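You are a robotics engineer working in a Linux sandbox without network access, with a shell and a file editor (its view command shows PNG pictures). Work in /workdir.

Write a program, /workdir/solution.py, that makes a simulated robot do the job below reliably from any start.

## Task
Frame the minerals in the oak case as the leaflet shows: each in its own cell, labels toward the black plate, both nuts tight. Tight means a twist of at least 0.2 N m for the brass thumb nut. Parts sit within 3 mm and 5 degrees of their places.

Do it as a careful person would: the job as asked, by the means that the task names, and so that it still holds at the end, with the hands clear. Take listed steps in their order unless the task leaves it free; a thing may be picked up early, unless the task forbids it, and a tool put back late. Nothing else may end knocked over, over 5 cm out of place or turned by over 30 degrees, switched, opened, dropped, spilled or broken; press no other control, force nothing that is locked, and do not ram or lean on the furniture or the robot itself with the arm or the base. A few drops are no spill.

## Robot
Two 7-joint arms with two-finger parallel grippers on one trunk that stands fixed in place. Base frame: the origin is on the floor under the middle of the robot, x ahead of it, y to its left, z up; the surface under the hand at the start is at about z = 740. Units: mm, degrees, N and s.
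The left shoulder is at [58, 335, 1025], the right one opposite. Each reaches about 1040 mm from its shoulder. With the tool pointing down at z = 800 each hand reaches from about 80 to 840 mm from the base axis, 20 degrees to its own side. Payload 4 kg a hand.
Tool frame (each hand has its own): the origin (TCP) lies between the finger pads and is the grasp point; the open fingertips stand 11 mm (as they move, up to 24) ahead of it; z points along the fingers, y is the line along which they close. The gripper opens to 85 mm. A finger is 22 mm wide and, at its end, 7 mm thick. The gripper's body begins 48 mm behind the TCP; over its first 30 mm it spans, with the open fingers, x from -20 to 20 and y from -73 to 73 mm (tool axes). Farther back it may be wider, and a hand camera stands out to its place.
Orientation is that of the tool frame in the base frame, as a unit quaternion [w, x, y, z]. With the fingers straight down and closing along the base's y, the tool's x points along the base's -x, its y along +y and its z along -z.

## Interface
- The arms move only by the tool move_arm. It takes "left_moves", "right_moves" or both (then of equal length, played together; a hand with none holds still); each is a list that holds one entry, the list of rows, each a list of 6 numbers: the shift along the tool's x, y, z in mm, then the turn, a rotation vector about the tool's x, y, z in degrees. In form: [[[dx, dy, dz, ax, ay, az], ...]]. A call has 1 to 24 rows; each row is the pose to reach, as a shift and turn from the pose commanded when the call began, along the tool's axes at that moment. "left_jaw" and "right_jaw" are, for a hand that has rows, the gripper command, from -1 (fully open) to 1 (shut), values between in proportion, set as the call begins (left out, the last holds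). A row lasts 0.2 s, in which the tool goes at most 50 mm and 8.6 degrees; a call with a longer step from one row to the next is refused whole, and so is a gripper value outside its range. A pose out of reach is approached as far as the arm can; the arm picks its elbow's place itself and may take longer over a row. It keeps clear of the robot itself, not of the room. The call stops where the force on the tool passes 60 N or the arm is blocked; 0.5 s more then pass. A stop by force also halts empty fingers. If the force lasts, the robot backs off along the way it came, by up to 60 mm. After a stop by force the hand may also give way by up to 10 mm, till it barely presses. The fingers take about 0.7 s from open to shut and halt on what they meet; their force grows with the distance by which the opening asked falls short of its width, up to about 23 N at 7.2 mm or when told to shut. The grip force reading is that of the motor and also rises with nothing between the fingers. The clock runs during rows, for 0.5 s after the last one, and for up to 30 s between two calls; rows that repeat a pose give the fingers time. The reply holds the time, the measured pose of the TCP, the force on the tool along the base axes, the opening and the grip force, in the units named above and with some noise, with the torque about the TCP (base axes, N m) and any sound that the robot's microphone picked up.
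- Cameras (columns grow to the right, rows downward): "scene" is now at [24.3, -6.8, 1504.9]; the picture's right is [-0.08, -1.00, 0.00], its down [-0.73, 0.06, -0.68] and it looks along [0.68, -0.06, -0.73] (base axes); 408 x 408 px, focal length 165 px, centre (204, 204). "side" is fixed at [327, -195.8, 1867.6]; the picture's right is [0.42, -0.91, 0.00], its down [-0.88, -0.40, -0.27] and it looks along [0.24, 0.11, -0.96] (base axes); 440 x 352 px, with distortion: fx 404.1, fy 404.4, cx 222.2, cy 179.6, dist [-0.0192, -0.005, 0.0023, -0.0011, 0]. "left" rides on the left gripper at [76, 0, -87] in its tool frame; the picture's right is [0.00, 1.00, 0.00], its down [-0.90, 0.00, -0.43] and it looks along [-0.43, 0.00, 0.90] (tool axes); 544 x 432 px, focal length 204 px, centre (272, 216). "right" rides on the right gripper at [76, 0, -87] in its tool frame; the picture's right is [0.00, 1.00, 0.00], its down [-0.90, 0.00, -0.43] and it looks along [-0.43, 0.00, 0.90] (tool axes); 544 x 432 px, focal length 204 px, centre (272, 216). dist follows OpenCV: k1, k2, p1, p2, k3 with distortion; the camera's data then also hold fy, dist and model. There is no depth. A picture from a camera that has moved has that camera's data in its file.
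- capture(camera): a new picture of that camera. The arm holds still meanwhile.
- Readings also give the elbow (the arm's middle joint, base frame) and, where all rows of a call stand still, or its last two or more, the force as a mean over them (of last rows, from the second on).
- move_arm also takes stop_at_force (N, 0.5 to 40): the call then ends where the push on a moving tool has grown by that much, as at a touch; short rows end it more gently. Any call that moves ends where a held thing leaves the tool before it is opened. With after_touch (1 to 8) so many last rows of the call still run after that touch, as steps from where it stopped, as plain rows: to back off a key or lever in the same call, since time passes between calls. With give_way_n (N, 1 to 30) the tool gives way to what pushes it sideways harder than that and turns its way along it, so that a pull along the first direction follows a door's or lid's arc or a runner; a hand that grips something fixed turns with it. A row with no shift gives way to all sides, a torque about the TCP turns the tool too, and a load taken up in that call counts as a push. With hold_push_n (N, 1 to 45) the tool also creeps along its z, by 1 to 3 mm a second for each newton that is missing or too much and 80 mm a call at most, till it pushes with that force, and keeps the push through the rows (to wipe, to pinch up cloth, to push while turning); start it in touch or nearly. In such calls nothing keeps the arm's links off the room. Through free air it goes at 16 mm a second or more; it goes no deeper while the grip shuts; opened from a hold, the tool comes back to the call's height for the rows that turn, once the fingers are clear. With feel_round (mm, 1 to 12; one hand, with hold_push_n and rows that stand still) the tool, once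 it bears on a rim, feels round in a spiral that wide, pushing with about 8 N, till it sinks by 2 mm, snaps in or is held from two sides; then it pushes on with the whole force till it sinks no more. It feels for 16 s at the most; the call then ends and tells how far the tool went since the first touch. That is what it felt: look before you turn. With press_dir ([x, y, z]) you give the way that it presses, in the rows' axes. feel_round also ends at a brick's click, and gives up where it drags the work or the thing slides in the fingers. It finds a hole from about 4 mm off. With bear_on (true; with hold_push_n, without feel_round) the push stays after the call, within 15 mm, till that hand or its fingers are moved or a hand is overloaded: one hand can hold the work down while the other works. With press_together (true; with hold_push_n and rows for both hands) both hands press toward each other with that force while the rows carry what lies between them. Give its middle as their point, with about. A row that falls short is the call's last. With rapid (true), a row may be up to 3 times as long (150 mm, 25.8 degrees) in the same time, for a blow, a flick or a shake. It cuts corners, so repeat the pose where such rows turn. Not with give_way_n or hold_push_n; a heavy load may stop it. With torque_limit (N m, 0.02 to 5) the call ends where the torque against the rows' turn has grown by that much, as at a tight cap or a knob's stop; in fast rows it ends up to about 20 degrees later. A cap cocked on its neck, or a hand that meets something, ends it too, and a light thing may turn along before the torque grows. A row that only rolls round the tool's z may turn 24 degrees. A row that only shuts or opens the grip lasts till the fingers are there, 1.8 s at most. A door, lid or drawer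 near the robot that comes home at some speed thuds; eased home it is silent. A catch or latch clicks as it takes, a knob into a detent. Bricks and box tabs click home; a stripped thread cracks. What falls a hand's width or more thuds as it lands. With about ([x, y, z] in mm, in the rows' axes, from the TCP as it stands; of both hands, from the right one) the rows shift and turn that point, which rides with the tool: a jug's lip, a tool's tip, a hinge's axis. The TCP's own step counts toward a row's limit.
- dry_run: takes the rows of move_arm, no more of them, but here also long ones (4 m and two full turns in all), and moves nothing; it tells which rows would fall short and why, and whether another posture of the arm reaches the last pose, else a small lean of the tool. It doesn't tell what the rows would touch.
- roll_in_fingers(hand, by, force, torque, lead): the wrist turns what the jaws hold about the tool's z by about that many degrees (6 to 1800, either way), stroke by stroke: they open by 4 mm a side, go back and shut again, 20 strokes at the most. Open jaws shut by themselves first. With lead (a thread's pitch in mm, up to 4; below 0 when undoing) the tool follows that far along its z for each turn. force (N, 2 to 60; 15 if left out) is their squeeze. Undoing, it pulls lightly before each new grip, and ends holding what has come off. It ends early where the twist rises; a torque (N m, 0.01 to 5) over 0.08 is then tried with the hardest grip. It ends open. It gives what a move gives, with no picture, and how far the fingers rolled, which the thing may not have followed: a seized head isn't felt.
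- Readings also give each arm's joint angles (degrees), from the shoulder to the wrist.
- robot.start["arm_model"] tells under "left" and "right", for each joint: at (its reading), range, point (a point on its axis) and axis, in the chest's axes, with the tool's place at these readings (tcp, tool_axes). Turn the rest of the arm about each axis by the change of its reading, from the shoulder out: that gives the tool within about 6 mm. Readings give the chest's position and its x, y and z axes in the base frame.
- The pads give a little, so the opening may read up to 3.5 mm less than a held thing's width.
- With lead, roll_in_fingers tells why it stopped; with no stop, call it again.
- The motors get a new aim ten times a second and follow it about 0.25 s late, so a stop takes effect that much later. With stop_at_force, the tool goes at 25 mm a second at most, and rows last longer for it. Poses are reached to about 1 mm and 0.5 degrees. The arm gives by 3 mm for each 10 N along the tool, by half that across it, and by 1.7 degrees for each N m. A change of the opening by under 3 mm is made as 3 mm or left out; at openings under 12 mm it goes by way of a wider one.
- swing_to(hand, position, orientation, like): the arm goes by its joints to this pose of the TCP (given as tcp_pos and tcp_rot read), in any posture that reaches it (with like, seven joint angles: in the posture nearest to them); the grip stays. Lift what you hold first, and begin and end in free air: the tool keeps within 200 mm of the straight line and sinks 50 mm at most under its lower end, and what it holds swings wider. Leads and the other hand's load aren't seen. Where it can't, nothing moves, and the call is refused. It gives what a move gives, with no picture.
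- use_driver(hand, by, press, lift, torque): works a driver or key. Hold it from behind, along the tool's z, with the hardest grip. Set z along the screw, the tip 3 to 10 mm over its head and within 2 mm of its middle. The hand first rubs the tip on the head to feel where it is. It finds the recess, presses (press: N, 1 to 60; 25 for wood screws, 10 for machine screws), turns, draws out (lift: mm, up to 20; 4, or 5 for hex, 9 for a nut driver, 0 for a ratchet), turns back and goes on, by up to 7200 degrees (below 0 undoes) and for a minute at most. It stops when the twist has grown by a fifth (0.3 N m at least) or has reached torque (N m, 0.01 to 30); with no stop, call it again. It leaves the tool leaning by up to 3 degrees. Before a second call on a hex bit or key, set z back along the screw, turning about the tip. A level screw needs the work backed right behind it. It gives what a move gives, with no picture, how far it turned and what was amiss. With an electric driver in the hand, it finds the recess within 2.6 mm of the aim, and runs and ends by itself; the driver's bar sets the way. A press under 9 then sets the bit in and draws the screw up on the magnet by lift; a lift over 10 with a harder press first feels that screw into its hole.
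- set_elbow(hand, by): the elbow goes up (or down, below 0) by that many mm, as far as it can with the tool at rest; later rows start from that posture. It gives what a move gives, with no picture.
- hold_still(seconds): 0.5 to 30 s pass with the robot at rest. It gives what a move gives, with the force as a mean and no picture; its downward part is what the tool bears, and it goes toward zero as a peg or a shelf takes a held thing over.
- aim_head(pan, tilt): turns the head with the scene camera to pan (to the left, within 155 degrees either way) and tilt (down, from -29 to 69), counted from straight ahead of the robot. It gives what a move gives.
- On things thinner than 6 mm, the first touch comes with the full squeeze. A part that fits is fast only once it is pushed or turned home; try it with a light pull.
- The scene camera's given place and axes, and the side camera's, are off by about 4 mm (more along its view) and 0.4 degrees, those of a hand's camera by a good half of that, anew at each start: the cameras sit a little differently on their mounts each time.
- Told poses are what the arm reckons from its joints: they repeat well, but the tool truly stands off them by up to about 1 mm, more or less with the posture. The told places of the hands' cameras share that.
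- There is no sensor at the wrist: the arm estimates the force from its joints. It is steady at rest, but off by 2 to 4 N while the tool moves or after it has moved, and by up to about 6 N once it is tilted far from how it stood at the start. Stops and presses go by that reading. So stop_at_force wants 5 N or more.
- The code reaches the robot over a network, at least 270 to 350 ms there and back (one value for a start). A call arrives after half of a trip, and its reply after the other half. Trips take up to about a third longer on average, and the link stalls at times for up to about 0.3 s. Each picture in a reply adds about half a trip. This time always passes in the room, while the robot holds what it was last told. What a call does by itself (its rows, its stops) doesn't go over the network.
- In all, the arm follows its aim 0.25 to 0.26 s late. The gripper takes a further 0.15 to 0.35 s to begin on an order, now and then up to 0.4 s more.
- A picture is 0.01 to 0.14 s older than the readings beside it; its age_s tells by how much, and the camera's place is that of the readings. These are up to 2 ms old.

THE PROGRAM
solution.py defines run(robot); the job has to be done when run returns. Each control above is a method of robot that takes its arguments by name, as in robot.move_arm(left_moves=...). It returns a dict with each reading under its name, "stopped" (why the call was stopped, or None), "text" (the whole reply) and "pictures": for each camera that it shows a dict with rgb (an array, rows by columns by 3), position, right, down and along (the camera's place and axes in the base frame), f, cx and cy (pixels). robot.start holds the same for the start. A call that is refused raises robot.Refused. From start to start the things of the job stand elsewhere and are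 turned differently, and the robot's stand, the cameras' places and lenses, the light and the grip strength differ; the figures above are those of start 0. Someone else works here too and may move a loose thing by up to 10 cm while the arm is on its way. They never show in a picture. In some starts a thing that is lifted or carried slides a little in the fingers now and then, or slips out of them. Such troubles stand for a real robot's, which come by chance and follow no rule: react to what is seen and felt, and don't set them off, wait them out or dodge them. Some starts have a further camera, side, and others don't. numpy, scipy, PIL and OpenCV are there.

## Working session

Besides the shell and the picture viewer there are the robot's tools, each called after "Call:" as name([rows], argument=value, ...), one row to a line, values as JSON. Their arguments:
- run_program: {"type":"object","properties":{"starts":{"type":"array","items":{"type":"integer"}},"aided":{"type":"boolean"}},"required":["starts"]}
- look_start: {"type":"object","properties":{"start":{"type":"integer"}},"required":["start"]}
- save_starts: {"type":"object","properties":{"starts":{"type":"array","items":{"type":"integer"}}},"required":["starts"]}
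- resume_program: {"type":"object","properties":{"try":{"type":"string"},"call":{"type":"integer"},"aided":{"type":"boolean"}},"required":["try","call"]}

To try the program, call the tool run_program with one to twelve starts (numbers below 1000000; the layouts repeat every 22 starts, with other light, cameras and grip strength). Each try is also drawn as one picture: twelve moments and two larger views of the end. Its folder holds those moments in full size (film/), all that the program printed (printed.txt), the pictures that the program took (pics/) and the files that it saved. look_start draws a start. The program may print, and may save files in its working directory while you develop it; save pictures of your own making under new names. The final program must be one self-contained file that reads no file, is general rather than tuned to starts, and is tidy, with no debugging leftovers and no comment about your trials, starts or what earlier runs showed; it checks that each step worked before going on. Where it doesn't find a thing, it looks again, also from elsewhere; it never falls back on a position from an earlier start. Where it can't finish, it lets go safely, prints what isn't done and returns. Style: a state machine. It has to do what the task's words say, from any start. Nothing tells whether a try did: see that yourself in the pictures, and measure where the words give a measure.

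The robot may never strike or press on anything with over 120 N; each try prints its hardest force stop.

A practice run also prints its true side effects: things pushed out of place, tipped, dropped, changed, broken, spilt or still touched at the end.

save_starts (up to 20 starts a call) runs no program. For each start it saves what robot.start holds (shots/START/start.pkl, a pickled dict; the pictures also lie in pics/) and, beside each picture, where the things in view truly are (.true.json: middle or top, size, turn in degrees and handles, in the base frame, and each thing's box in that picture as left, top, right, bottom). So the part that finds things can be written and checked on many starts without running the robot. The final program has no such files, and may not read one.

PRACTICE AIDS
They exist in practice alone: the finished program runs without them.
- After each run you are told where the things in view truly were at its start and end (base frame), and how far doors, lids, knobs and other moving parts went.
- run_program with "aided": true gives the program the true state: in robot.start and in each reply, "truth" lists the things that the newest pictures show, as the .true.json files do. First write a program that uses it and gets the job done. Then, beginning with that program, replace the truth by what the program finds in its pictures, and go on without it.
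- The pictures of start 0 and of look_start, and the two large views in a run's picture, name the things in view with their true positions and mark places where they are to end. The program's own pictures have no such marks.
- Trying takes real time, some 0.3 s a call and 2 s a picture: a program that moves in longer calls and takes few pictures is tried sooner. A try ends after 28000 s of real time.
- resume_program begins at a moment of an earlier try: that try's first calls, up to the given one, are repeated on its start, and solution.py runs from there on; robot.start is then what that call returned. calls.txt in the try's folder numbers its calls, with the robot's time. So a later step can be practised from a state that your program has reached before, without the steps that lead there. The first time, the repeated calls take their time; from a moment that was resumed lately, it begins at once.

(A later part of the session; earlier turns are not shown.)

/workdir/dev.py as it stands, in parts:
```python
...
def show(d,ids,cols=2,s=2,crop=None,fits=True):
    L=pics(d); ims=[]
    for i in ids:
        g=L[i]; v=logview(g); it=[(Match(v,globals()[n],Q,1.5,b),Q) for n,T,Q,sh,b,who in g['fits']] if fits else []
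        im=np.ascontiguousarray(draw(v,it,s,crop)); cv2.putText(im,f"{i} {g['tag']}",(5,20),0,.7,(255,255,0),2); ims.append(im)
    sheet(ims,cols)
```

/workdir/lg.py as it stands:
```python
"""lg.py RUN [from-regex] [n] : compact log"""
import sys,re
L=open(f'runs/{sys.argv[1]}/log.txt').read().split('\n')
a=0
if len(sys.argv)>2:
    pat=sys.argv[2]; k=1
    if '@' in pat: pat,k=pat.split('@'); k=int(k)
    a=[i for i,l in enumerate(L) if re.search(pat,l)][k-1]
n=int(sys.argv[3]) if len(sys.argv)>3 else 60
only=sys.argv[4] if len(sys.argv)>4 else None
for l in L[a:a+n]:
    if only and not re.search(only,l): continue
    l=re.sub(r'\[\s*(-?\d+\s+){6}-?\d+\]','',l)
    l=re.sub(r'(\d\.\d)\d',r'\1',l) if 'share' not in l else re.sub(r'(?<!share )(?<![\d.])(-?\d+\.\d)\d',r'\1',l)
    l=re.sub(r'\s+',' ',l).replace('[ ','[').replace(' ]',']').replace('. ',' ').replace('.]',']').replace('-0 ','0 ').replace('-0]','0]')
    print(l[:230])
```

View /workdir/v/a.png

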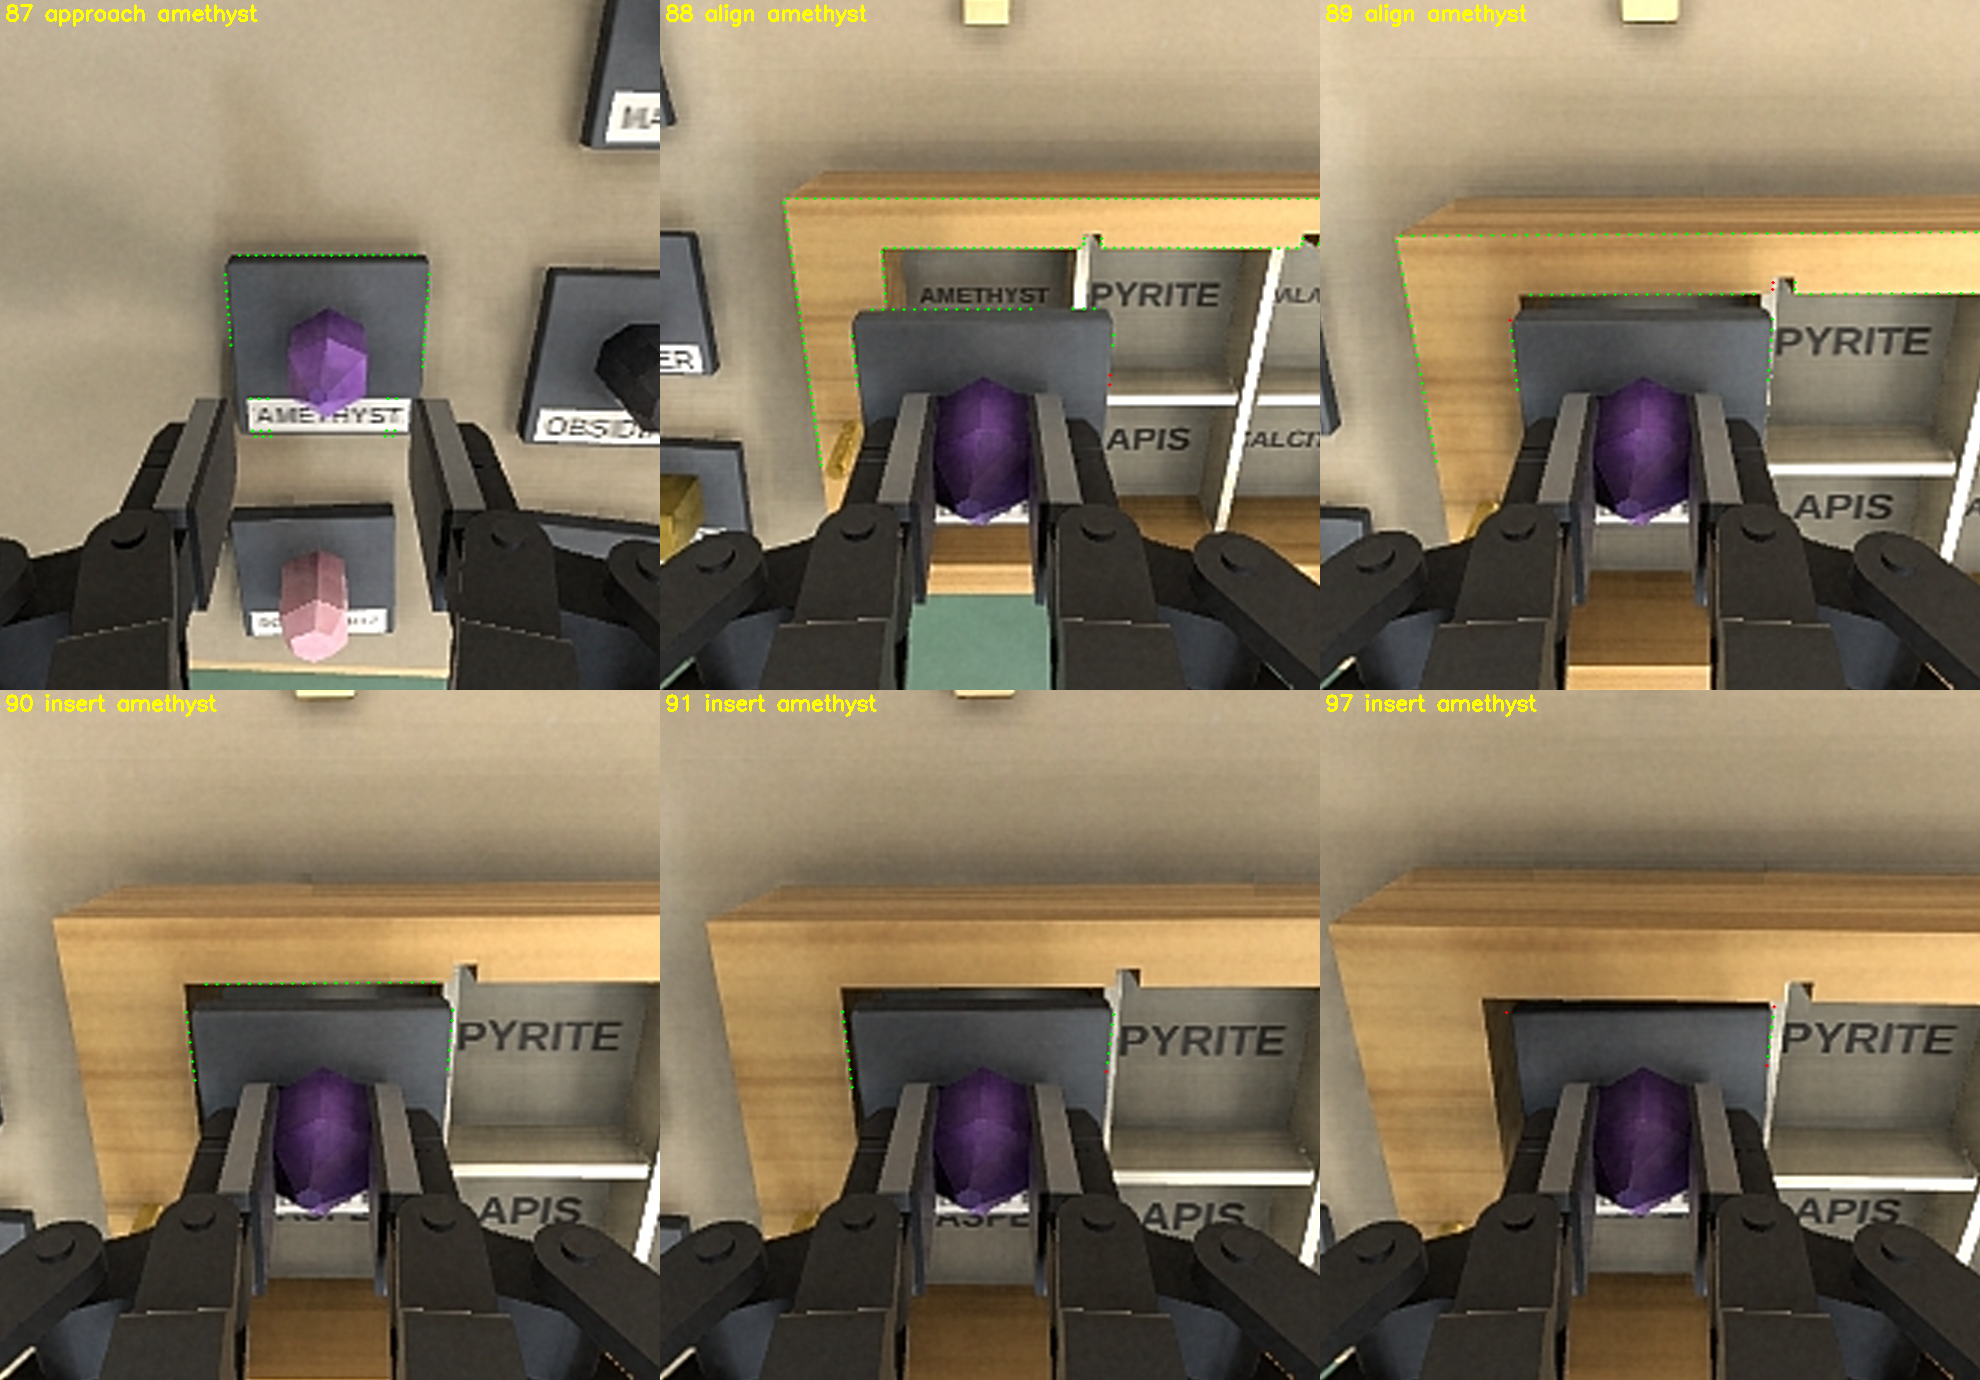

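```bash
cd /workdir && python lg.py 030_start0 'PLAN amethyst' 400 'PLAN|pic|^\w|grasp|REF' | cut -c1-200 | head -120
```

```text
 PLAN amethyst left aside False cost -0.1 tip [4 0 12.0] pitch 0 tilt 0 yaw pick 4 put 1 slack 203 89
approach amethyst [340s]
 pic67 best TILE share 0.91 n 123 d [-0.8 -0.3 0 0 0 0.0] at [579.8 297.2 748.7 3.8]
 pic68 approach TILE share 0.92 n 66 d [0.0 0.0 0 0 0 0.1] at [579.8 297.2 748.7 3.9]
grasp amethyst [344s]
 #188 grasp l 486.8 [583.6 296.8 785.2] [0 0.5 4.1] F [-1.1 1.3 2] w 38.1 0.1 
 #189 jaws<grasp l 489.2 [583.7 296.9 785.4] [0.1 0.6 4.1] F [-0.9 1.5 2.2] w 20.0 22.4 
carry amethyst [347s]
align amethyst [353s]
 pic69 see_part TILE share 0.73 n 33 d [-0.7 -0.4 0.0 0.0 1.2 0.9] inhand [-0.5 -0.4 -0.3 0.0 1.2 0.9] seat [-0.8 0.0 83.6 0.0 0.8 1.0] TRUE tilt 1 foot 83 yaw 0
 pic69 refit_case CASE share 0.96 n 380 d [-1.2 -0.0 -0.0 0 0 0.1] at [563.5 -104.1 748.7 0.8]
 pic70 see_part TILE share 0.86 n 36 d [3.7 -0.3 -0.2 -0.0 -3.5 0.1] inhand [3.1 -0.6 -0.6 0 -2.2 1.0] seat [3.9 -0.2 44.6 0.0 -3.5 0.1] TRUE tilt 2 foot 44 yaw -0
 pic70 refit_case CASE share 0.98 n 208 d [-0.0 -0.1 -0.0 0 0 -0.0] at [563.5 -104.3 748.6 0.8]
insert amethyst [359s]
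 pic71 see_part TILE share 0.00 n 14 d [0 0 0 0 0 0] inhand [3.1 -0.6 -0.6 0 -2.2 1.0] seat [0.2 -0.3 35.8 -0.0 -0.2 -0.0] TRUE tilt 2 foot 36 yaw 0
 pic72 see_part TILE share 0.00 n 14 d [0 0 0 0 0 0] inhand [3.1 -0.6 -0.6 0 -2.2 1.0] seat [0.0 0.7 24.3 -0.0 0.2 -0.0] TRUE tilt 2 foot 24 yaw 0
 pic73 see_part TILE share 0.00 n 12 d [0 0 0 0 0 0] inhand [3.1 -0.6 -0.6 0 -2.2 1.0] seat [0.3 0.5 18.8 -0.0 0.1 -0.0] TRUE tilt 2 foot 18 yaw 0
 pic74 see_part TILE share 0.00 n 2 d [0 0 0 0 0 0] inhand [3.1 -0.6 -0.6 0 -2.2 1.0] seat [0.4 0.3 3.0 0.1 -0.1 -0.1] TRUE tilt 2 foot 3 yaw 0
 pic75 see_part TILE share 0.00 n 1 d [0 0 0 0 0 0] inhand [3.1 -0.6 -0.6 0 -2.2 1.0] seat [0.4 0.2 -0.1 0.1 -0.2 -0.1] TRUE tilt 2 foot 0 yaw 0
release amethyst [376s]
verify amethyst [380s]
 pic76 refit_case CASE share 0.84 n 539 d [0.0 0.1 -0.1 0 0 0.0] at [563.5 -104.2 748.5 0.8]
 pic76 verify TILE share 0.71 n 76 d [-2.2 0.7 0.5 0 0 0.4] at [590.9 -10.0 755.1 1.3]
choose amethyst [380s]
 PLAN pyrite right aside False cost -0.1 tip [4 0 12.0] pitch 0 tilt 0 yaw pick -3 put 1 slack 98 131
approach pyrite [382s]
 pic77 best TILE share 0.85 n 123 d [0.3 0.1 0 0 0 0.1] at [495.6 120.3 749.6 -3.0]
 pic78 approach TILE share 1.00 n 64 d [0.4 0.0 0 0 0 -0.0] at [496.0 120.3 749.6 -3.1]
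grasp pyrite [387s]
 #218 grasp r 546.4 [500.4 120.7 785.8] [0.1 0.2 -2.9] F [-1.9 -0.9 -0.7] w 38.1 0.1 
 #219 jaws<grasp r 548.7 [500.4 120.8 785.8] [0.1 0.2 -3] F [-1.7 -0.6 -0.5] w 22.4 22.8 
carry pyrite [389s]
align pyrite [394s]
 pic79 see_part TILE share 0.59 n 32 d [-0.2 -0.4 0 -0.0 0.9 0.0] inhand [-0.5 -0.4 0.0 -0.0 0.9 0.0] seat [-1.2 -1.1 84.8 -0.0 0.9 -0.2] TRUE tilt 0 foot 85 yaw 0
 pic79 refit_case CASE share 0.96 n 397 d [0.7 -0.1 -0.3 0 0 -0.0] at [564.3 -104.3 749.2 0.8]
 pic80 see_part TILE share 0.71 n 34 d [3.2 0.1 -0.2 -0.0 -2.2 -0.0] inhand [2.7 -0.2 -0.2 -0.0 -1.2 0.0] seat [3.8 0.3 44.6 -0.2 -2.1 0.2] TRUE tilt 1 foot 44 yaw -0
 pic80 refit_case CASE share 0.96 n 327 d [-0.0 0.2 -0.2 0 0 0] at [564.3 -104.0 749.3 0.8]
insert pyrite [399s]
 pic81 see_part TILE share 0.94 n 36 d [-1.1 0.0 -0.1 0.0 5.9 0.0] inhand [1.5 -0.2 -0.4 -0.0 4.6 0.1] seat [-1.1 0.0 36.1 0.3 5.8 -0.2] TRUE tilt 1 foot 36 yaw 0
 pic82 see_part TILE share 1.00 n 14 d [0.3 -0.0 0.0 -0.0 -1.1 0.1] inhand [1.9 -0.3 -0.4 -0.0 3.4 0.2] seat [-0.5 -0.0 32.8 0.3 4.6 -0.1] TRUE tilt 1 foot 33 yaw 0
 pic83 see_part TILE share 0.93 n 14 d [0.2 -0.0 0 -0.0 -0.8 -0.1] inhand [2.2 -0.3 -0.4 -0.0 2.6 0.0] seat [0.2 0.0 24.6 -0.1 -0.9 0.0] TRUE tilt 4 foot 23 yaw 0
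 pic84 see_part TILE share 0.92 n 13 d [2.2 -0.6 0.6 -0.3 -9.5 0.9] inhand [4.5 -0.9 0.0 -0.4 -6.9 1] seat [3.0 -0.2 17.6 -0.4 -10.6 0.8] TRUE tilt 4 foot 15 yaw -1
 pic85 see_part TILE share 0.00 n 11 d [0 0 0 0 0 0] inhand [4.5 -0.9 0.0 -0.4 -6.9 1] seat [3.1 -1.0 15.2 -0.4 -10.6 0.8] TRUE tilt 4 foot 13 yaw -1
 pic86 see_part TILE share 0.00 n 0 d [0 0 0 0 0 0] inhand [4.5 -0.9 0.0 -0.4 -6.9 1] seat [1.9 0.1 2.2 -0.0 -1.1 0.4] TRUE tilt 5 foot 0 yaw -0
 pic87 see_part TILE share 0.00 n 0 d [0 0 0 0 0 0] inhand [4.5 -0.9 0.0 -0.4 -6.9 1] seat [2.1 0.0 2.2 -0.0 -0.9 -0.0] TRUE tilt 5 foot 0 yaw 0
 pic88 see_part TILE share 0.00 n 0 d [0 0 0 0 0 0] inhand [4.5 -0.9 0.0 -0.4 -6.9 1] seat [1.3 0.1 2.3 0.0 0.1 0.2] TRUE tilt 5 foot 0 yaw -0
 pic89 see_part TILE share 0.00 n 0 d [0 0 0 0 0 0] inhand [4.5 -0.9 0.0 -0.4 -6.9 1] seat [1.5 -0.1 2.2 -0.1 -0.0 -0.3] TRUE tilt 5 foot 0 yaw -1
align pyrite [437s]
 pic90 see_part TILE share 0.50 n 32 d [-4.7 0.3 0.2 0.2 6.9 -0.0] inhand [-0.1 -0.7 -0.3 -0.2 0 0.9] seat [-4.9 0.5 84.5 0.4 6.8 -0.1] TRUE tilt 5 foot 82 yaw 0
 pic90 refit_case CASE share 0.95 n 405 d [-3.2 -0.0 -0.5 0 0 -0.0] at [561.1 -104.2 749.1 0.8]
 pic91 see_part TILE share 0.69 n 36 d [3.8 0.0 -0.3 -0.1 -2.6 -0.0] inhand [3.7 -0.5 -0.6 -0.3 -2.6 0.8] seat [3.8 0.2 45.4 0.0 -2.4 -0.1] TRUE tilt 2 foot 44 yaw 0
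 pic91 refit_case CASE share 0.96 n 328 d [-0.1 -0.0 -0.1 0 0 -0.0] at [560.9 -104.2 749.4 0.8]
insert pyrite [441s]
 pic92 see_part TILE share 0.83 n 36 d [-0.9 0.1 -0.1 0.3 4.5 0.1] inhand [2.8 -0.4 -0.8 -0.0 1.9 1.0] seat [-0.6 0.0 36.1 0.2 4.3 0.0] TRUE tilt 0 foot 37 yaw 0
 pic93 see_part TILE share 0.93 n 14 d [-0.2 -0.0 -0.0 -0.0 0.8 -0.3] inhand [2.5 -0.4 -0.8 -0.0 2.7 0.6] seat [-0.9 -0.0 33.8 0.2 5.1 -0.3] TRUE tilt 0 foot 34 yaw 1
 pic94 see_part TILE share 1.00 n 14 d [0.6 0.1 0.1 0.0 -2.0 -0.5] inhand [3.1 -0.3 -0.8 -0.0 0.7 0.1] seat [0.9 -0.1 24.0 -0.2 -2.2 0.0] TRUE tilt 5 foot 22 yaw 0
 pic95 see_part TILE share 0.86 n 14 d [1.8 0.3 0.5 0.1 -7.1 -0.5] inhand [5.0 0 -0.3 0.0 -6.4 -0.4] seat [2.6 0.3 18.5 -0.2 -9.3 -1.0] TRUE tilt 5 foot 16 yaw 1
 pic96 see_part TILE share 0.62 n 13 d [1.7 -1.1 0.3 -0.4 -6.9 2.6] inhand [6.7 -1.1 0.2 -0.5 -13.4 2.1] seat [4.7 -0.7 15.6 -0.8 -16.3 1.5] TRUE tilt 5 foot 12 yaw -2
align pyrite [463s]
 pic97 see_part TILE share 0.33 n 34 d [-2.7 0.4 0.2 -0.3 1.1 -4.0] inhand [3.9 -0.7 -0.2 -0.4 -12.3 -1.8] seat [-2.7 0.9 84.8 -0.2 0.9 -3.6] TRUE tilt 11 foot 80 yaw 3
 pic97 refit_case CASE share 0.95 n 477 d [0.0 0.1 -0.2 0 0 0.0] at [561.0 -104.1 749.3 0.8]
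 pic98 see_part TILE share 0.70 n 38 d [4.3 0.0 -0.3 0.0 -0.8 0.3] inhand [8.2 -0.9 0.3 -0.4 -13.1 -1.5] seat [4.6 0.0 44.2 0.1 -0.7 -0.0] TRUE tilt 10 foot 40 yaw 2
 pic98 refit_case CASE share 0.93 n 336 d [-0.0 0.0 -0.4 0 0 -0.0] at [560.9 -104.1 749.1 0.8]
insert pyrite [472s]
 pic99 see_part TILE share 0.89 n 37 d [-2.6 1.5 -0.1 -0.3 5.9 0.3] inhand [5.7 0.7 -0.4 -0.7 -7.1 -1.2] seat [-2.9 1 36.4 -0.0 5.8 0.2] TRUE tilt 11 foot 32 yaw 2
 pic100 see_part TILE share 1.00 n 14 d [-2.7 -1.2 -0.1 -0.6 7.1 1.3] inhand [3.0 -0.5 -0.8 -1.4 -0.0 0.0] seat [-5.2 -0.0 33.4 -0.7 12.9 1.6] TRUE tilt 11 foot 29 yaw 1
align pyrite [480s]
 pic101 see_part TILE share 0.59 n 32 d [-3.6 -0.0 0.2 0.0 1.6 1.1] inhand [-0.6 -0.5 -0.6 -1.3 1.6 1.1] seat [-3.6 0.0 85.5 -0.1 1.6 1.2] TRUE tilt 2 foot 84 yaw -1
 pic101 refit_case CASE share 0.97 n 399 d [0.1 -0.3 -0.2 0 0 0.0] at [561.0 -104.4 749.4 0.8]
 pic102 see_part TILE share 0.74 n 35 d [3.1 -0.3 -0.2 -0.3 -2.2 0.3] inhand [2.5 -0.8 -0.9 -1.6 -0.6 1.5] seat [3.4 -0.1 44.4 -0.3 -2.2 0.1] TRUE tilt 4 foot 43 yaw -1
 pic102 refit_case CASE share 0.98 n 321 d [-0.2 -0.1 -0.3 0 0 -0.0] at [560.8 -104.5 749.2 0.8]
insert pyrite [486s]
 pic103 see_part TILE share 0.83 n 35 d [-0.1 0.3 0 0.2 -0.1 -0.1] inhand [2.3 -0.5 -0.9 -1.3 -0.7 1.3] seat [0.3 0.4 36.4 0.1 -0.4 -0.2] TRUE tilt 2 foot 35 yaw -1
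 pic104 see_part TILE share 1.00 n 13 d [0 0.2 0.0 0.1 0.0 -1.4] inhand [2.3 -0.3 -0.9 -1.2 -0.7 -0.1] seat [-0.0 0.6 23.8 0.3 0.1 -1.7] TRUE tilt 2 foot 23 yaw 1
 pic105 see_part TILE share 1.00 n 12 d [1.9 0.9 0.3 0.5 -7.3 -0.5] inhand [4.2 0.6 -0.5 -0.7 -8.1 -0.5] seat [2.1 0.7 19.6 0.7 -7.4 -2.2] TRUE tilt 2 foot 18 yaw 1
 pic106 see_part TILE share 0.00 n 10 d [0 0 0 0 0 0] inhand [4.2 0.6 -0.5 -0.7 -8.1 -0.5] seat [2.1 0.9 16.1 0.7 -7.4 -2.1] TRUE tilt 2 foot 15 yaw 1
 pic107 see_part TILE share 0.00 n 0 d [0 0 0 0 0 0] inhand [4.2 0.6 -0.5 -0.7 -8.1 -0.5] seat [1.2 0.4 1.8 -0.1 -0.6 -0.3] TRUE tilt 5 foot 0 yaw 1
 pic108 see_part TILE share 0.00 n 0 d [0 0 0 0 0 0] inhand [4.2 0.6 -0.5 -0.7 -8.1 -0.5] seat [1.0 0.3 1.7 0.3 -0.8 -0.1] TRUE tilt 5 foot 0 yaw 0
 pic109 see_part TILE share 0.00 n 0 d [0 0 0 0 0 0] inhand [4.2 0.6 -0.5 -0.7 -8.1 -0.5] seat [0.8 0.4 1.8 -0.0 -0.2 -0.1] TRUE tilt 5 foot 0 yaw 0
release pyrite [510s]
verify pyrite [514s]
 pic110 refit_case CASE share 0.95 n 546 d [-0.3 0.2 -0.5 0 0 0.1] at [560.5 -104.3 749.0 0.9]
 pic110 verify TILE share 0.47 n 50 d [-1.6 -1.3 0.2 0 0 0.8] at [589.3 -74.1 755.3 1.7]
choose pyrite [515s]
 PLAN malachite left aside False cost 1.0 tip [3.9 0 13.9] pitch 10 tilt 0 yaw pick 3 put 1 slack 159 59
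approach malachite [517s]
 pic111 best TILE share 0.89 n 123 d [-0.5 -0.4 0 0 0 -0.0] at [669.5 210.6 748.7 2.9]
 pic112 approach TILE share 0.99 n 84 d [-0.1 0.1 0 0 0 -0.0] at [669.4 210.7 748.7 2.9]
grasp malachite [521s]
 #304 grasp l 698.0 [668.3 210.5 786.2] [0.2 -9.9 2.9] F [0.1 0.1 2.3] w 38.1 0.1 
 #305 jaws<grasp l 700.2 [668.5 210.5 786.5] [0.2 -9.9 2.9] F [0.1 0 2.6] w 24.4 23.1 
carry malachite [524s]
align malachite [530s]
 pic113 see_part TILE share 0.71 n 34 d [-0.2 -0.3 0.0 0.0 -0.5 -0.0] inhand [0.5 -0.3 0.0 0.0 -0.5 -0.0] seat [0.1 0.2 84.2 0.3 -0.3 -0.0] TRUE tilt 0 foot 84 yaw 0
 pic113 refit_case CASE share 0.97 n 373 d [-1.2 -0.1 -0.0 0 0 -0.0] at [559.3 -104.5 748.6 0.9]
 pic114 see_part TILE share 0.75 n 36 d [2.2 0.1 -0.1 -0.0 -1.9 -0.0] inhand [2.8 -0.1 -0.0 -0.0 -2.4 -0.1] seat [2.9 0.4 44.7 -0.1 -2.1 -0.0] TRUE tilt 0 foot 45 yaw 0
 pic114 refit_case CASE share 0.98 n 326 d [-0.0 0.2 -0.0 0 0 -0.0] at [559.2 -104.3 748.6 0.9]
insert malachite [536s]
 pic115 see_part TILE share 1.00 n 36 d [-0.4 -0.4 -0.3 -0.1 4.8 0.3] inhand [2.3 -0.5 -0.4 -0.1 2.4 0.1] seat [-0.1 -0.2 35.7 -0.5 4.6 -0.1] TRUE tilt 2 foot 35 yaw 0
 pic116 see_part TILE share 1.00 n 14 d [0.0 0.0 -0.0 0.0 -0.0 -0.1] inhand [2.4 -0.4 -0.4 -0.1 2.3 0] seat [-0.2 -0.4 32.6 -0.5 4.6 -0.2] TRUE tilt 2 foot 32 yaw 0
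 pic117 see_part TILE share 1.00 n 14 d [0.2 0.2 0.0 0.0 -0.6 -0.5] inhand [2.6 -0.2 -0.3 -0.0 1.7 -0.5] seat [0.2 0.2 24.4 0.3 -0.6 -0.2] TRUE tilt 2 foot 24 yaw 0
 pic118 see_part TILE share 0.71 n 15 d [1.7 -0.0 0.4 -0.0 -5.7 -1.2] inhand [4.3 -0.3 0.0 -0.1 -4.0 -1.8] seat [1.7 0.5 17.8 0.2 -6.3 -1.6] TRUE tilt 2 foot 17 yaw 2
 pic119 see_part TILE share 0.67 n 15 d [1.5 0.5 0.3 0.1 -5.3 -1.3] inhand [5.8 0.2 0.4 0 -9.3 -3.1] seat [3.6 0.7 15.6 0.4 -11.6 -3.0] TRUE tilt 2 foot 14 yaw 3
 pic120 see_part TILE share 0.00 n 14 d [0 0 0 0 0 0] inhand [5.8 0.2 0.4 0 -9.3 -3.1] seat [4.2 1.1 12.2 0.4 -11.6 -3.1] TRUE tilt 2 foot 11 yaw 3
 pic121 see_part TILE share 0.00 n 3 d [0 0 0 0 0 0] inhand [5.8 0.2 0.4 0 -9.3 -3.1] seat [3.0 0.8 2.6 -0.2 -0.8 0.0] TRUE tilt 7 foot 0 yaw 2
 pic122 see_part TILE share 0.00 n 3 d [0 0 0 0 0 0] inhand [5.8 0.2 0.4 0 -9.3 -3.1] seat [2.9 0.6 2.5 -0.1 -0.7 0.0] TRUE tilt 7 foot 0 yaw 2
 pic123 see_part TILE share 0.00 n 3 d [0 0 0 0 0 0] inhand [5.8 0.2 0.4 0 -9.3 -3.1] seat [2.3 0.4 2.0 -0.1 -0.2 0.1] TRUE tilt 6 foot 0 yaw 2
 pic124 see_part TILE share 0.00 n 3 d [0 0 0 0 0 0] inhand [5.8 0.2 0.4 0 -9.3 -3.1] seat [0.3 0.3 -0.3 0.2 0.2 -0.0] TRUE tilt 0 foot 0 yaw 2
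align malachite [581s]
 pic125 see_part TILE share 0.60 n 35 d [-2.2 -0.7 0.1 -0.2 -0.1 1.5] inhand [3.5 -0.4 0.2 -0.3 -9.5 -1.6] seat [-2.2 -0.5 84.1 -0.0 -0.2 1.4] TRUE tilt 1 foot 84 yaw -0
 pic125 refit_case CASE share 0.97 n 400 d [-2.7 -0.1 -0.1 0 0 -0.3] at [556.5 -104.5 748.6 0.6]
 pic126 see_part TILE share 0.65 n 37 d [3.9 0.1 -0.2 -0.1 -2.7 -0.0] inhand [7.5 -0.4 0.7 -0.5 -12.2 -1.7] seat [3.7 0.0 45.0 -0.0 -2.8 0.2] TRUE tilt 1 foot 45 yaw 0
 pic126 refit_case CASE share 0.96 n 336 d [-0.2 -0.0 0 0 0 0] at [556.3 -104.6 748.7 0.6]
insert malachite [588s]
 pic127 see_part TILE share 0.92 n 37 d [-1.4 -0.0 -0.2 0.2 4.6 -0.0] inhand [6.1 -0.4 0.1 -0.2 -7.5 -1.8] seat [-1.2 0.0 35.1 -0.0 4.7 -0.0] TRUE tilt 2 foot 35 yaw 0
 pic128 see_part TILE share 1.00 n 15 d [0.5 -0.0 0.1 -0.0 -1.5 0] inhand [6.6 -0.4 0.3 -0.3 -9.0 -1.8] seat [0.4 -0.1 24.6 -0.0 -1.8 0.0] TRUE tilt 3 foot 24 yaw 0
 pic129 see_part TILE share 0.73 n 15 d [2.0 0.4 0.6 0.0 -7.2 -0.3] inhand [8.5 -0.1 1.2 -0.3 -16.2 -2.1] seat [2.8 0.0 18.3 0 -8.8 -0.2] TRUE tilt 3 foot 17 yaw 1
 pic130 see_part TILE share 0.73 n 15 d [1.7 0.8 0.4 0.1 -6.1 -2.7] inhand [10.1 0.6 2.2 0.0 -22.4 -4.7] seat [4.6 1.0 16.1 0.2 -14.9 -2.8] TRUE tilt 3 foot 14 yaw 3
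align malachite [608s]
 pic131 see_part TILE share 0.69 n 35 d [-4.1 -1.9 0.2 0.0 2.0 3.0] inhand [6.1 -0.9 0.8 -0.4 -20.3 -1.7] seat [-45.2 32.5 84.8 0.3 1.6 2.8] TRUE tilt 12 foot 80 yaw -0
```

```bash
cd /workdir && python lg.py 030_start0 'pic130 ' 60 | cut -c1-260
```

```text
 pic130 see_part TILE share 0.73 n 15 d [1.7 0.8 0.4 0.1 -6.1 -2.7] inhand [10.1 0.6 2.2 0.0 -22.4 -4.7] seat [4.6 1.0 16.1 0.2 -14.9 -2.8] TRUE tilt 3 foot 14 yaw 3
 #349 insert l 782.8 [586 -135.5 847.1] [0.3 -2.4 2.5] F [-0.5 -0.5 0.1] w 24.4 22.8 
 #350 bring_over<insert l 784.6 [549.8 -102.5 877.1] [0.7 12.2 5.2] F [0.3 0.3 0.6] w 24.4 22.9 
align malachite [608s]
 pic131 see_part TILE share 0.69 n 35 d [-4.1 -1.9 0.2 0.0 2.0 3.0] inhand [6.1 -0.9 0.8 -0.4 -20.3 -1.7] seat [-45.2 32.5 84.8 0.3 1.6 2.8] TRUE tilt 12 foot 80 yaw -0
 pic131 refit_case CASE share 0.95 n 565 d [0.0 0.0 -0.1 0 0 0.0] at [556.3 -104.5 748.5 0.6]
 #352 align l 787.1 [566.3 -115.3 859.8] [0.5 11.5 4.2] F [0 0.4 1.4] w 24.4 22.7 
 pic132 see_part TILE share 0.78 n 37 d [2.0 -2.4 0.0 -0.4 -6.2 0.2] inhand [7.9 -3.4 1.5 -1.0 -26.6 -1.5] seat [-25.9 17.2 67.6 -0.3 -5.3 2.1] TRUE tilt 11 foot 63 yaw 0
 pic132 refit_case CASE share 0.94 n 510 d [0.0 -0.0 -0.5 0 0 0.0] at [556.4 -104.6 748.2 0.6]
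 #354 settle<align l 789.0 [566.6 -115.4 858.9] [0.5 11.5 4.2] F [0.1 0.1 1.9] w 24.4 22.7 
 #355 settle<align l 790.2 [566.7 -115.5 857.8] [0.5 11.5 4.2] F [-0.3 -0.8 1.9] w 24.4 22.8 
 #356 settle<align l 791.4 [567.9 -115.5 856.7] [0.3 11.4 4.2] F [-0.7 -1.4 1.7] w 24.4 22.5 
 #357 settle<align l 792.5 [567.7 -115.3 855.1] [0 11.9 4.1] F [0.9 -0.8 1.7] w 24.4 22.8 
 #358 settle<align l 793.6 [567.8 -115.4 854.3] [0 11.9 4.1] F [1 -0.1 1.5] w 24.4 23.1 
 #359 settle<align l 794.8 [568.5 -115.4 854.3] [-0.1 11.8 4.1] F [1.1 -0.2 1.7] w 24.4 22.5 
insert malachite [617s]
 #360 lower_to<<genexpr><insert l 796.4 [568.7 -115.7 851.8] [-0.1 11.9 4.1] F [0.4 -0.4 1.1] w 24.4 22.8 
 pic133 see_part TILE share 0.64 n 38 d [1.0 -0.9 0.0 -0.2 -2.6 0.6] inhand [8.8 -4.3 2.0 -1.4 -29.2 -1] seat [-22.9 15.8 61.1 -1.0 -7.5 2.8] TRUE tilt 11 foot 55 yaw -1
 #362 lower_to<<genexpr><insert l 798.4 [569.2 -115.6 850.6] [-0.5 11.9 3.6] F [-0.1 -0.4 1.1] w 24.4 22.9 
 pic134 see_part TILE share 0.59 n 38 d [1.7 0.1 0.1 -0.9 -3.3 1.1] inhand [10.2 -4.1 3.0 -2.6 -32.5 -0.0] seat [-21.0 15.7 60.1 -2.4 -10.8 3.4] TRUE tilt 11 foot 54 yaw -2
 #364 lower_to<<genexpr><insert l 800.2 [568.9 -115.3 849] [-0.5 12.3 3.6] F [-0.4 -0.8 2.3] w 24.4 22.6 
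 pic135 see_part TILE share 0.62 n 40 d [3.6 -0.3 0.2 -1.6 -6.4 2.2] inhand [13.1 -4.4 5.2 -4.9 -38.9 1.8] seat [-17.9 16.0 60.2 -4.1 -16.9 5.7] TRUE tilt 12 foot 53 yaw -5
 #366 insert l 802.0 [569.2 -115.2 843.1] [-0.6 12.2 3.7] F [1.9 1 1] w 24.4 22.8 
 #367 bring_over<insert l 804.3 [483.5 -51.5 873.4] [4.6 29 -1.7] F [0.7 -0.1 2.3] w 24.4 23.3 
align malachite [625s]
 pic136 see_part TILE share 0.59 n 40 d [0.0 -0.2 0.0 0.1 0.0 -1.0] inhand [13.1 -4.7 5.3 -4.4 -38.9 0.8] seat [-113.3 83.1 84.8 0.1 -0.1 -1.1] TRUE tilt 29 foot 72 yaw -3
 pic136 refit_case CASE share 0.97 n 280 d [-0.0 0 -0.0 0 0 0.0] at [556.4 -104.6 748.6 0.6]
 #369 align l 806.4 [500.7 -63.3 867] [4.1 28.9 -1.5] F [-0.2 0.4 2.6] w 24.4 22.7 
 pic137 see_part TILE share 0.62 n 39 d [-0.0 0.8 0 0.4 0.0 -0.5] inhand [13.1 -3.8 5.2 -3.8 -38.8 0.4] seat [-96.5 71.5 77.3 0.1 -0.0 -1.3] TRUE tilt 29 foot 65 yaw -3
 pic137 refit_case CASE share 0.94 n 314 d [0.0 0.2 -0.3 0 0 0.0] at [556.5 -104.4 748.3 0.6]
 REFUSED move_arm row 1 steps farther than a row can; nothing moved {}
withdraw malachite [628s]
 #371 rise<withdraw l 809.0 [480.4 -49.3 909.2] [4.2 29.1 -1.5] F [0.5 0.4 -0.2] w 24.4 23.1 
 #372 swing<withdraw l 811.5 [595.4 227.7 908.2] [2.9 29.1 2] F [0.8 0.3 0.7] w 24.4 22.5 
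 #373 withdraw l 812.8 [615.4 223.7 881.6] [2.9 28.5 2] F [-0.7 1.1 0.7] w 24.4 22.6 
 #374 withdraw l 814.5 [621.7 223.6 867.9] [2.8 28 2] F [-1.5 0.4 1.2] w 24.4 23.1 
 #375 jaws<withdraw l 816.8 [621.6 223.6 868] [2.8 28 2] F [-1.5 0.4 1.5] w 38.5 0.1 
 #376 rise<withdraw l 818.4 [603.8 226.6 909.1] [2.8 28 2] F [0.5 0.9 1.6] w 38.5 0.1 
 #377 swing<use<withdraw l 823.2 [350 379.8 1030.5] [0.2 0.2 0] F [1 0.1 1.2] w 38.5 0.0 
```

```bash
cd /workdir && grep -h "verify" runs/030_start0/log.txt runs/030_start3/log.txt | grep pic | cut -c1-170; python -c "
from dev import *
show('runs/030_start0',[76,110],cols=2,s=4,crop=(152,130,392,340))"; grep -h "fingers rolled\|twist" runs/02[3-6]*/printed.txt | head -20 | cut -c1-300
```

```text
    pic28 verify LONG_DIVIDER share 1.00 n 166 d [ 0.16 -0.85 -0.12  0.    0.   -0.02] at [ 564.89 -104.71  755.32    0.8 ]
    pic37 verify SHORT_DIVIDER share 1.00 n 96 d [ 0.32 -0.   -0.06  0.    0.   -0.03] at [ 565.54 -165.64  755.62   90.79]
    pic48 verify SHORT_DIVIDER share 1.00 n 96 d [-0.6  -0.   -0.18  0.    0.    0.03] at [ 563.44 -104.68  754.43   90.92]
    pic66 verify SHORT_DIVIDER share 1.00 n 96 d [0.19 0.   0.08 0.   0.   0.23] at [564.   -41.91 755.51  90.97]
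    pic76 verify TILE share 0.71 n 76 d [-2.22  0.72  0.58  0.    0.    0.48] at [590.93 -10.05 755.15   1.35]
    pic110 verify TILE share 0.47 n 50 d [-1.66 -1.31  0.29  0.    0.    0.83] at [589.37 -74.19 755.38   1.78]
    pic28 verify LONG_DIVIDER share 1.00 n 173 d [ 0.28  0.34  0.15  0.    0.   -0.02] at [560.43 -51.46 755.13   4.37]
    pic48 verify SHORT_DIVIDER share 1.00 n 96 d [ 0.51 -0.    0.03  0.    0.   -0.11] at [ 564.75 -113.58  754.96   94.31]
    pic67 verify SHORT_DIVIDER share 1.00 n 96 d [ 0.16 -0.    0.26  0.    0.   -0.03] at [557.74 -52.09 755.03  93.84]
    pic85 verify SHORT_DIVIDER share 1.00 n 96 d [-0.4   0.    0.28  0.    0.   -0.17] at [551.73   9.83 755.14  93.91]
#66 roll r 334.6 [657.9 -26.9 832.8] [-0.81 -0.12 24.49] F [-1.1 -1.2  2.7] Tq [0.33, -0.24, 0.0] w 38.1 0.1 [26 61 -3 44  4 74 -4] the twist at the wrist rose to the torque asked for 
['fingers rolled: 0.0', 'strokes: 0', 'stopped: the jaws are shut, and hold nothing']
['fingers rolled: 0.0', 'strokes: 0', 'stopped: the jaws are shut, and hold nothing']
['fingers rolled: 0.0', 'strokes: 0', 'stopped: the jaws are shut, and hold nothing']
['fingers rolled: 0.0', 'strokes: 0', 'stopped: the jaws are shut, and hold nothing']
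['head pan, tilt: [9.5, 38.3]', 'fingers rolled: 870.0', 'strokes: 6']
['head pan, tilt: [9.5, 38.3]', 'fingers rolled: 720.0', 'strokes: 5']
['head pan, tilt: [9.5, 38.3]', 'fingers rolled: 720.0', 'strokes: 5']
roll 465.0 [ -0.13  -0.7   -8.98   1.04  -0.08 -33.84] [-1.7 -0.7  1.3] [0.26, -0.3, 0.0] 39.2 the twist at the wrist rose to the torque asked for
['fingers rolled: 383.0', 'strokes: 5', 'stopped: the twist at the wrist rose to the torque asked for']
roll 214.4 [  -0.57   -0.87   -5.47    0.35    0.44 -150.49] -0.03 39.5  ['fingers rolled: 690.0']
roll 281.4 [ -0.09  -0.97  -5.97   0.49   0.31 -38.21] -0.04 39.2  ['fingers rolled: 429.0']
roll 342.5 [  -0.69   -0.84   -6.67    0.05    0.62 -148.68] -0.02 38.1  ['fingers rolled: 650.0']
roll 395.9 [-0.09 -0.83 -7.37  0.35  0.09 11.48] 0.05 38.1 the twist at the wrist rose to the torque asked for ['fingers rolled: 372.0']
roll 0.1 408.8 [-0.07 -0.86 -7.37  0.35  0.09  8.69] 0.03 38.1 the twist at the wrist rose to the torque asked for ['fingers rolled: 2.0']
roll 0.15 421.2 [-0.25 -0.88 -7.47  0.35  0.09  2.45] -0.09 38.4 the twist at the wrist rose to the torque asked for ['fingers rolled: 2.0']
roll 0.2 434.2 [-0.39 -0.91 -7.47  0.36  0.2  -3.3 ] -0.03 38.4 the twist at the wrist rose to the torque asked for ['fingers rolled: 2.0']
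roll 0.25 446.6 [ -0.55  -0.84  -7.47   0.36   0.2  -10.52] -0.15 38.4 the twist at the wrist rose to the torque asked for ['fingers rolled: 1.0']
roll 0.35 470.6 [  0.    -1.14  -7.67   0.13   0.22 -10.29] -0.17 38.4  ['fingers rolled: 180.0']
roll 0.5 492.4 [  0.02  -0.68  -7.67   0.26   0.33 -10.41] 0.03 38.4  ['fingers rolled: 180.0']
```

View /workdir/v/a.png

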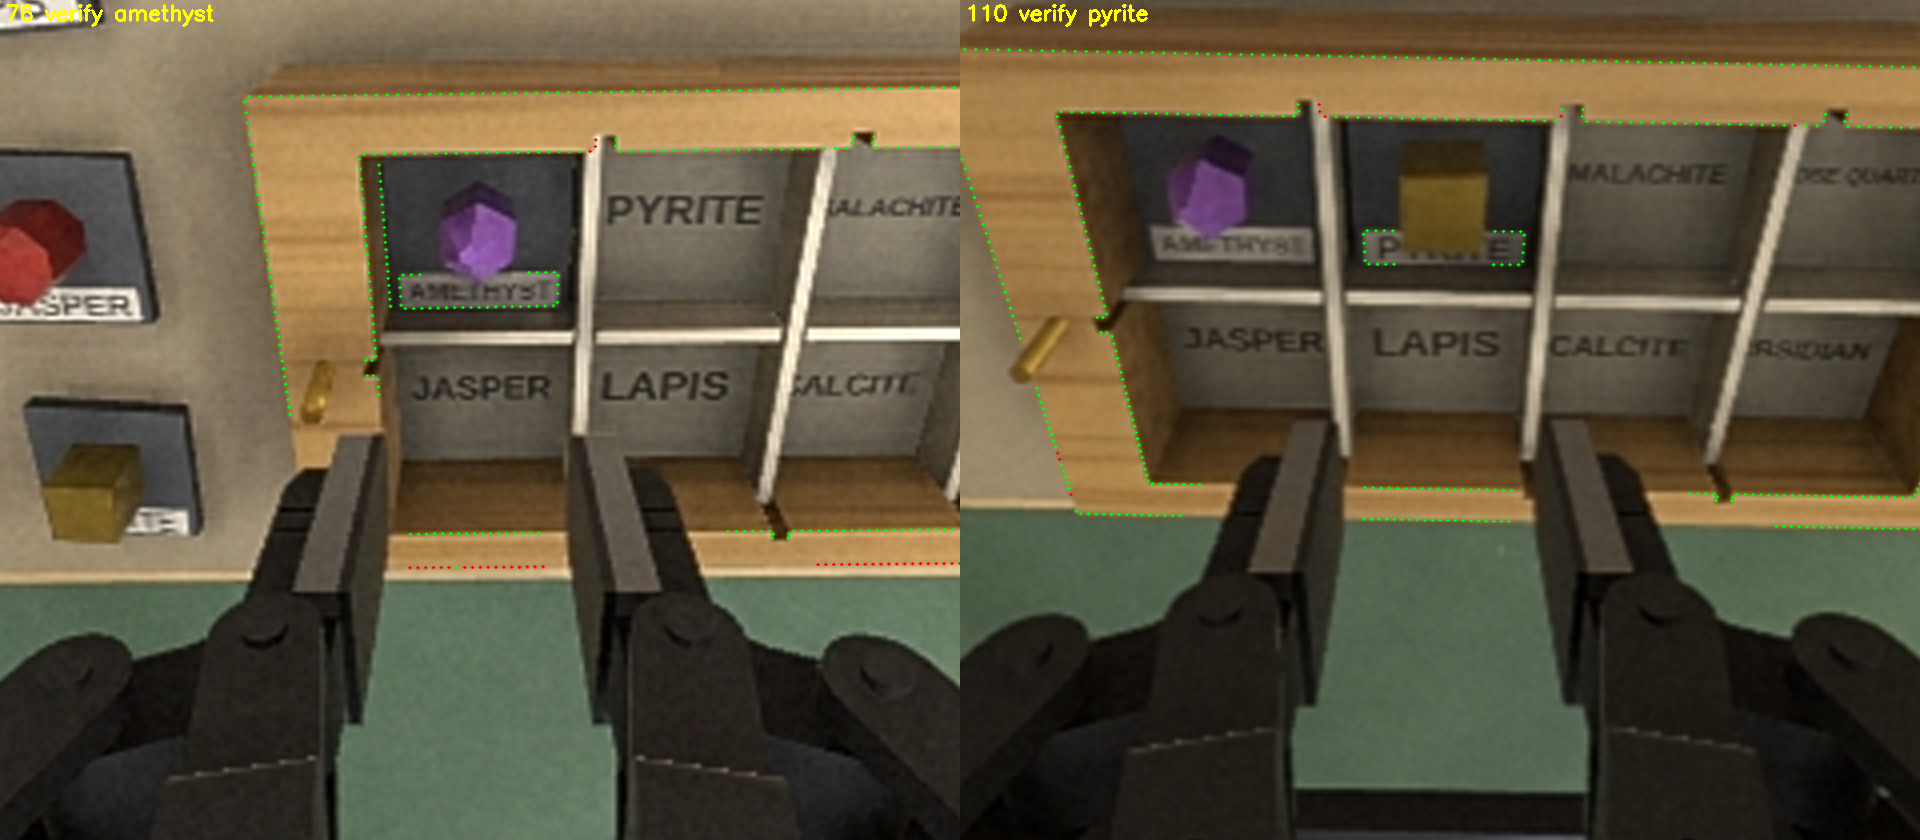

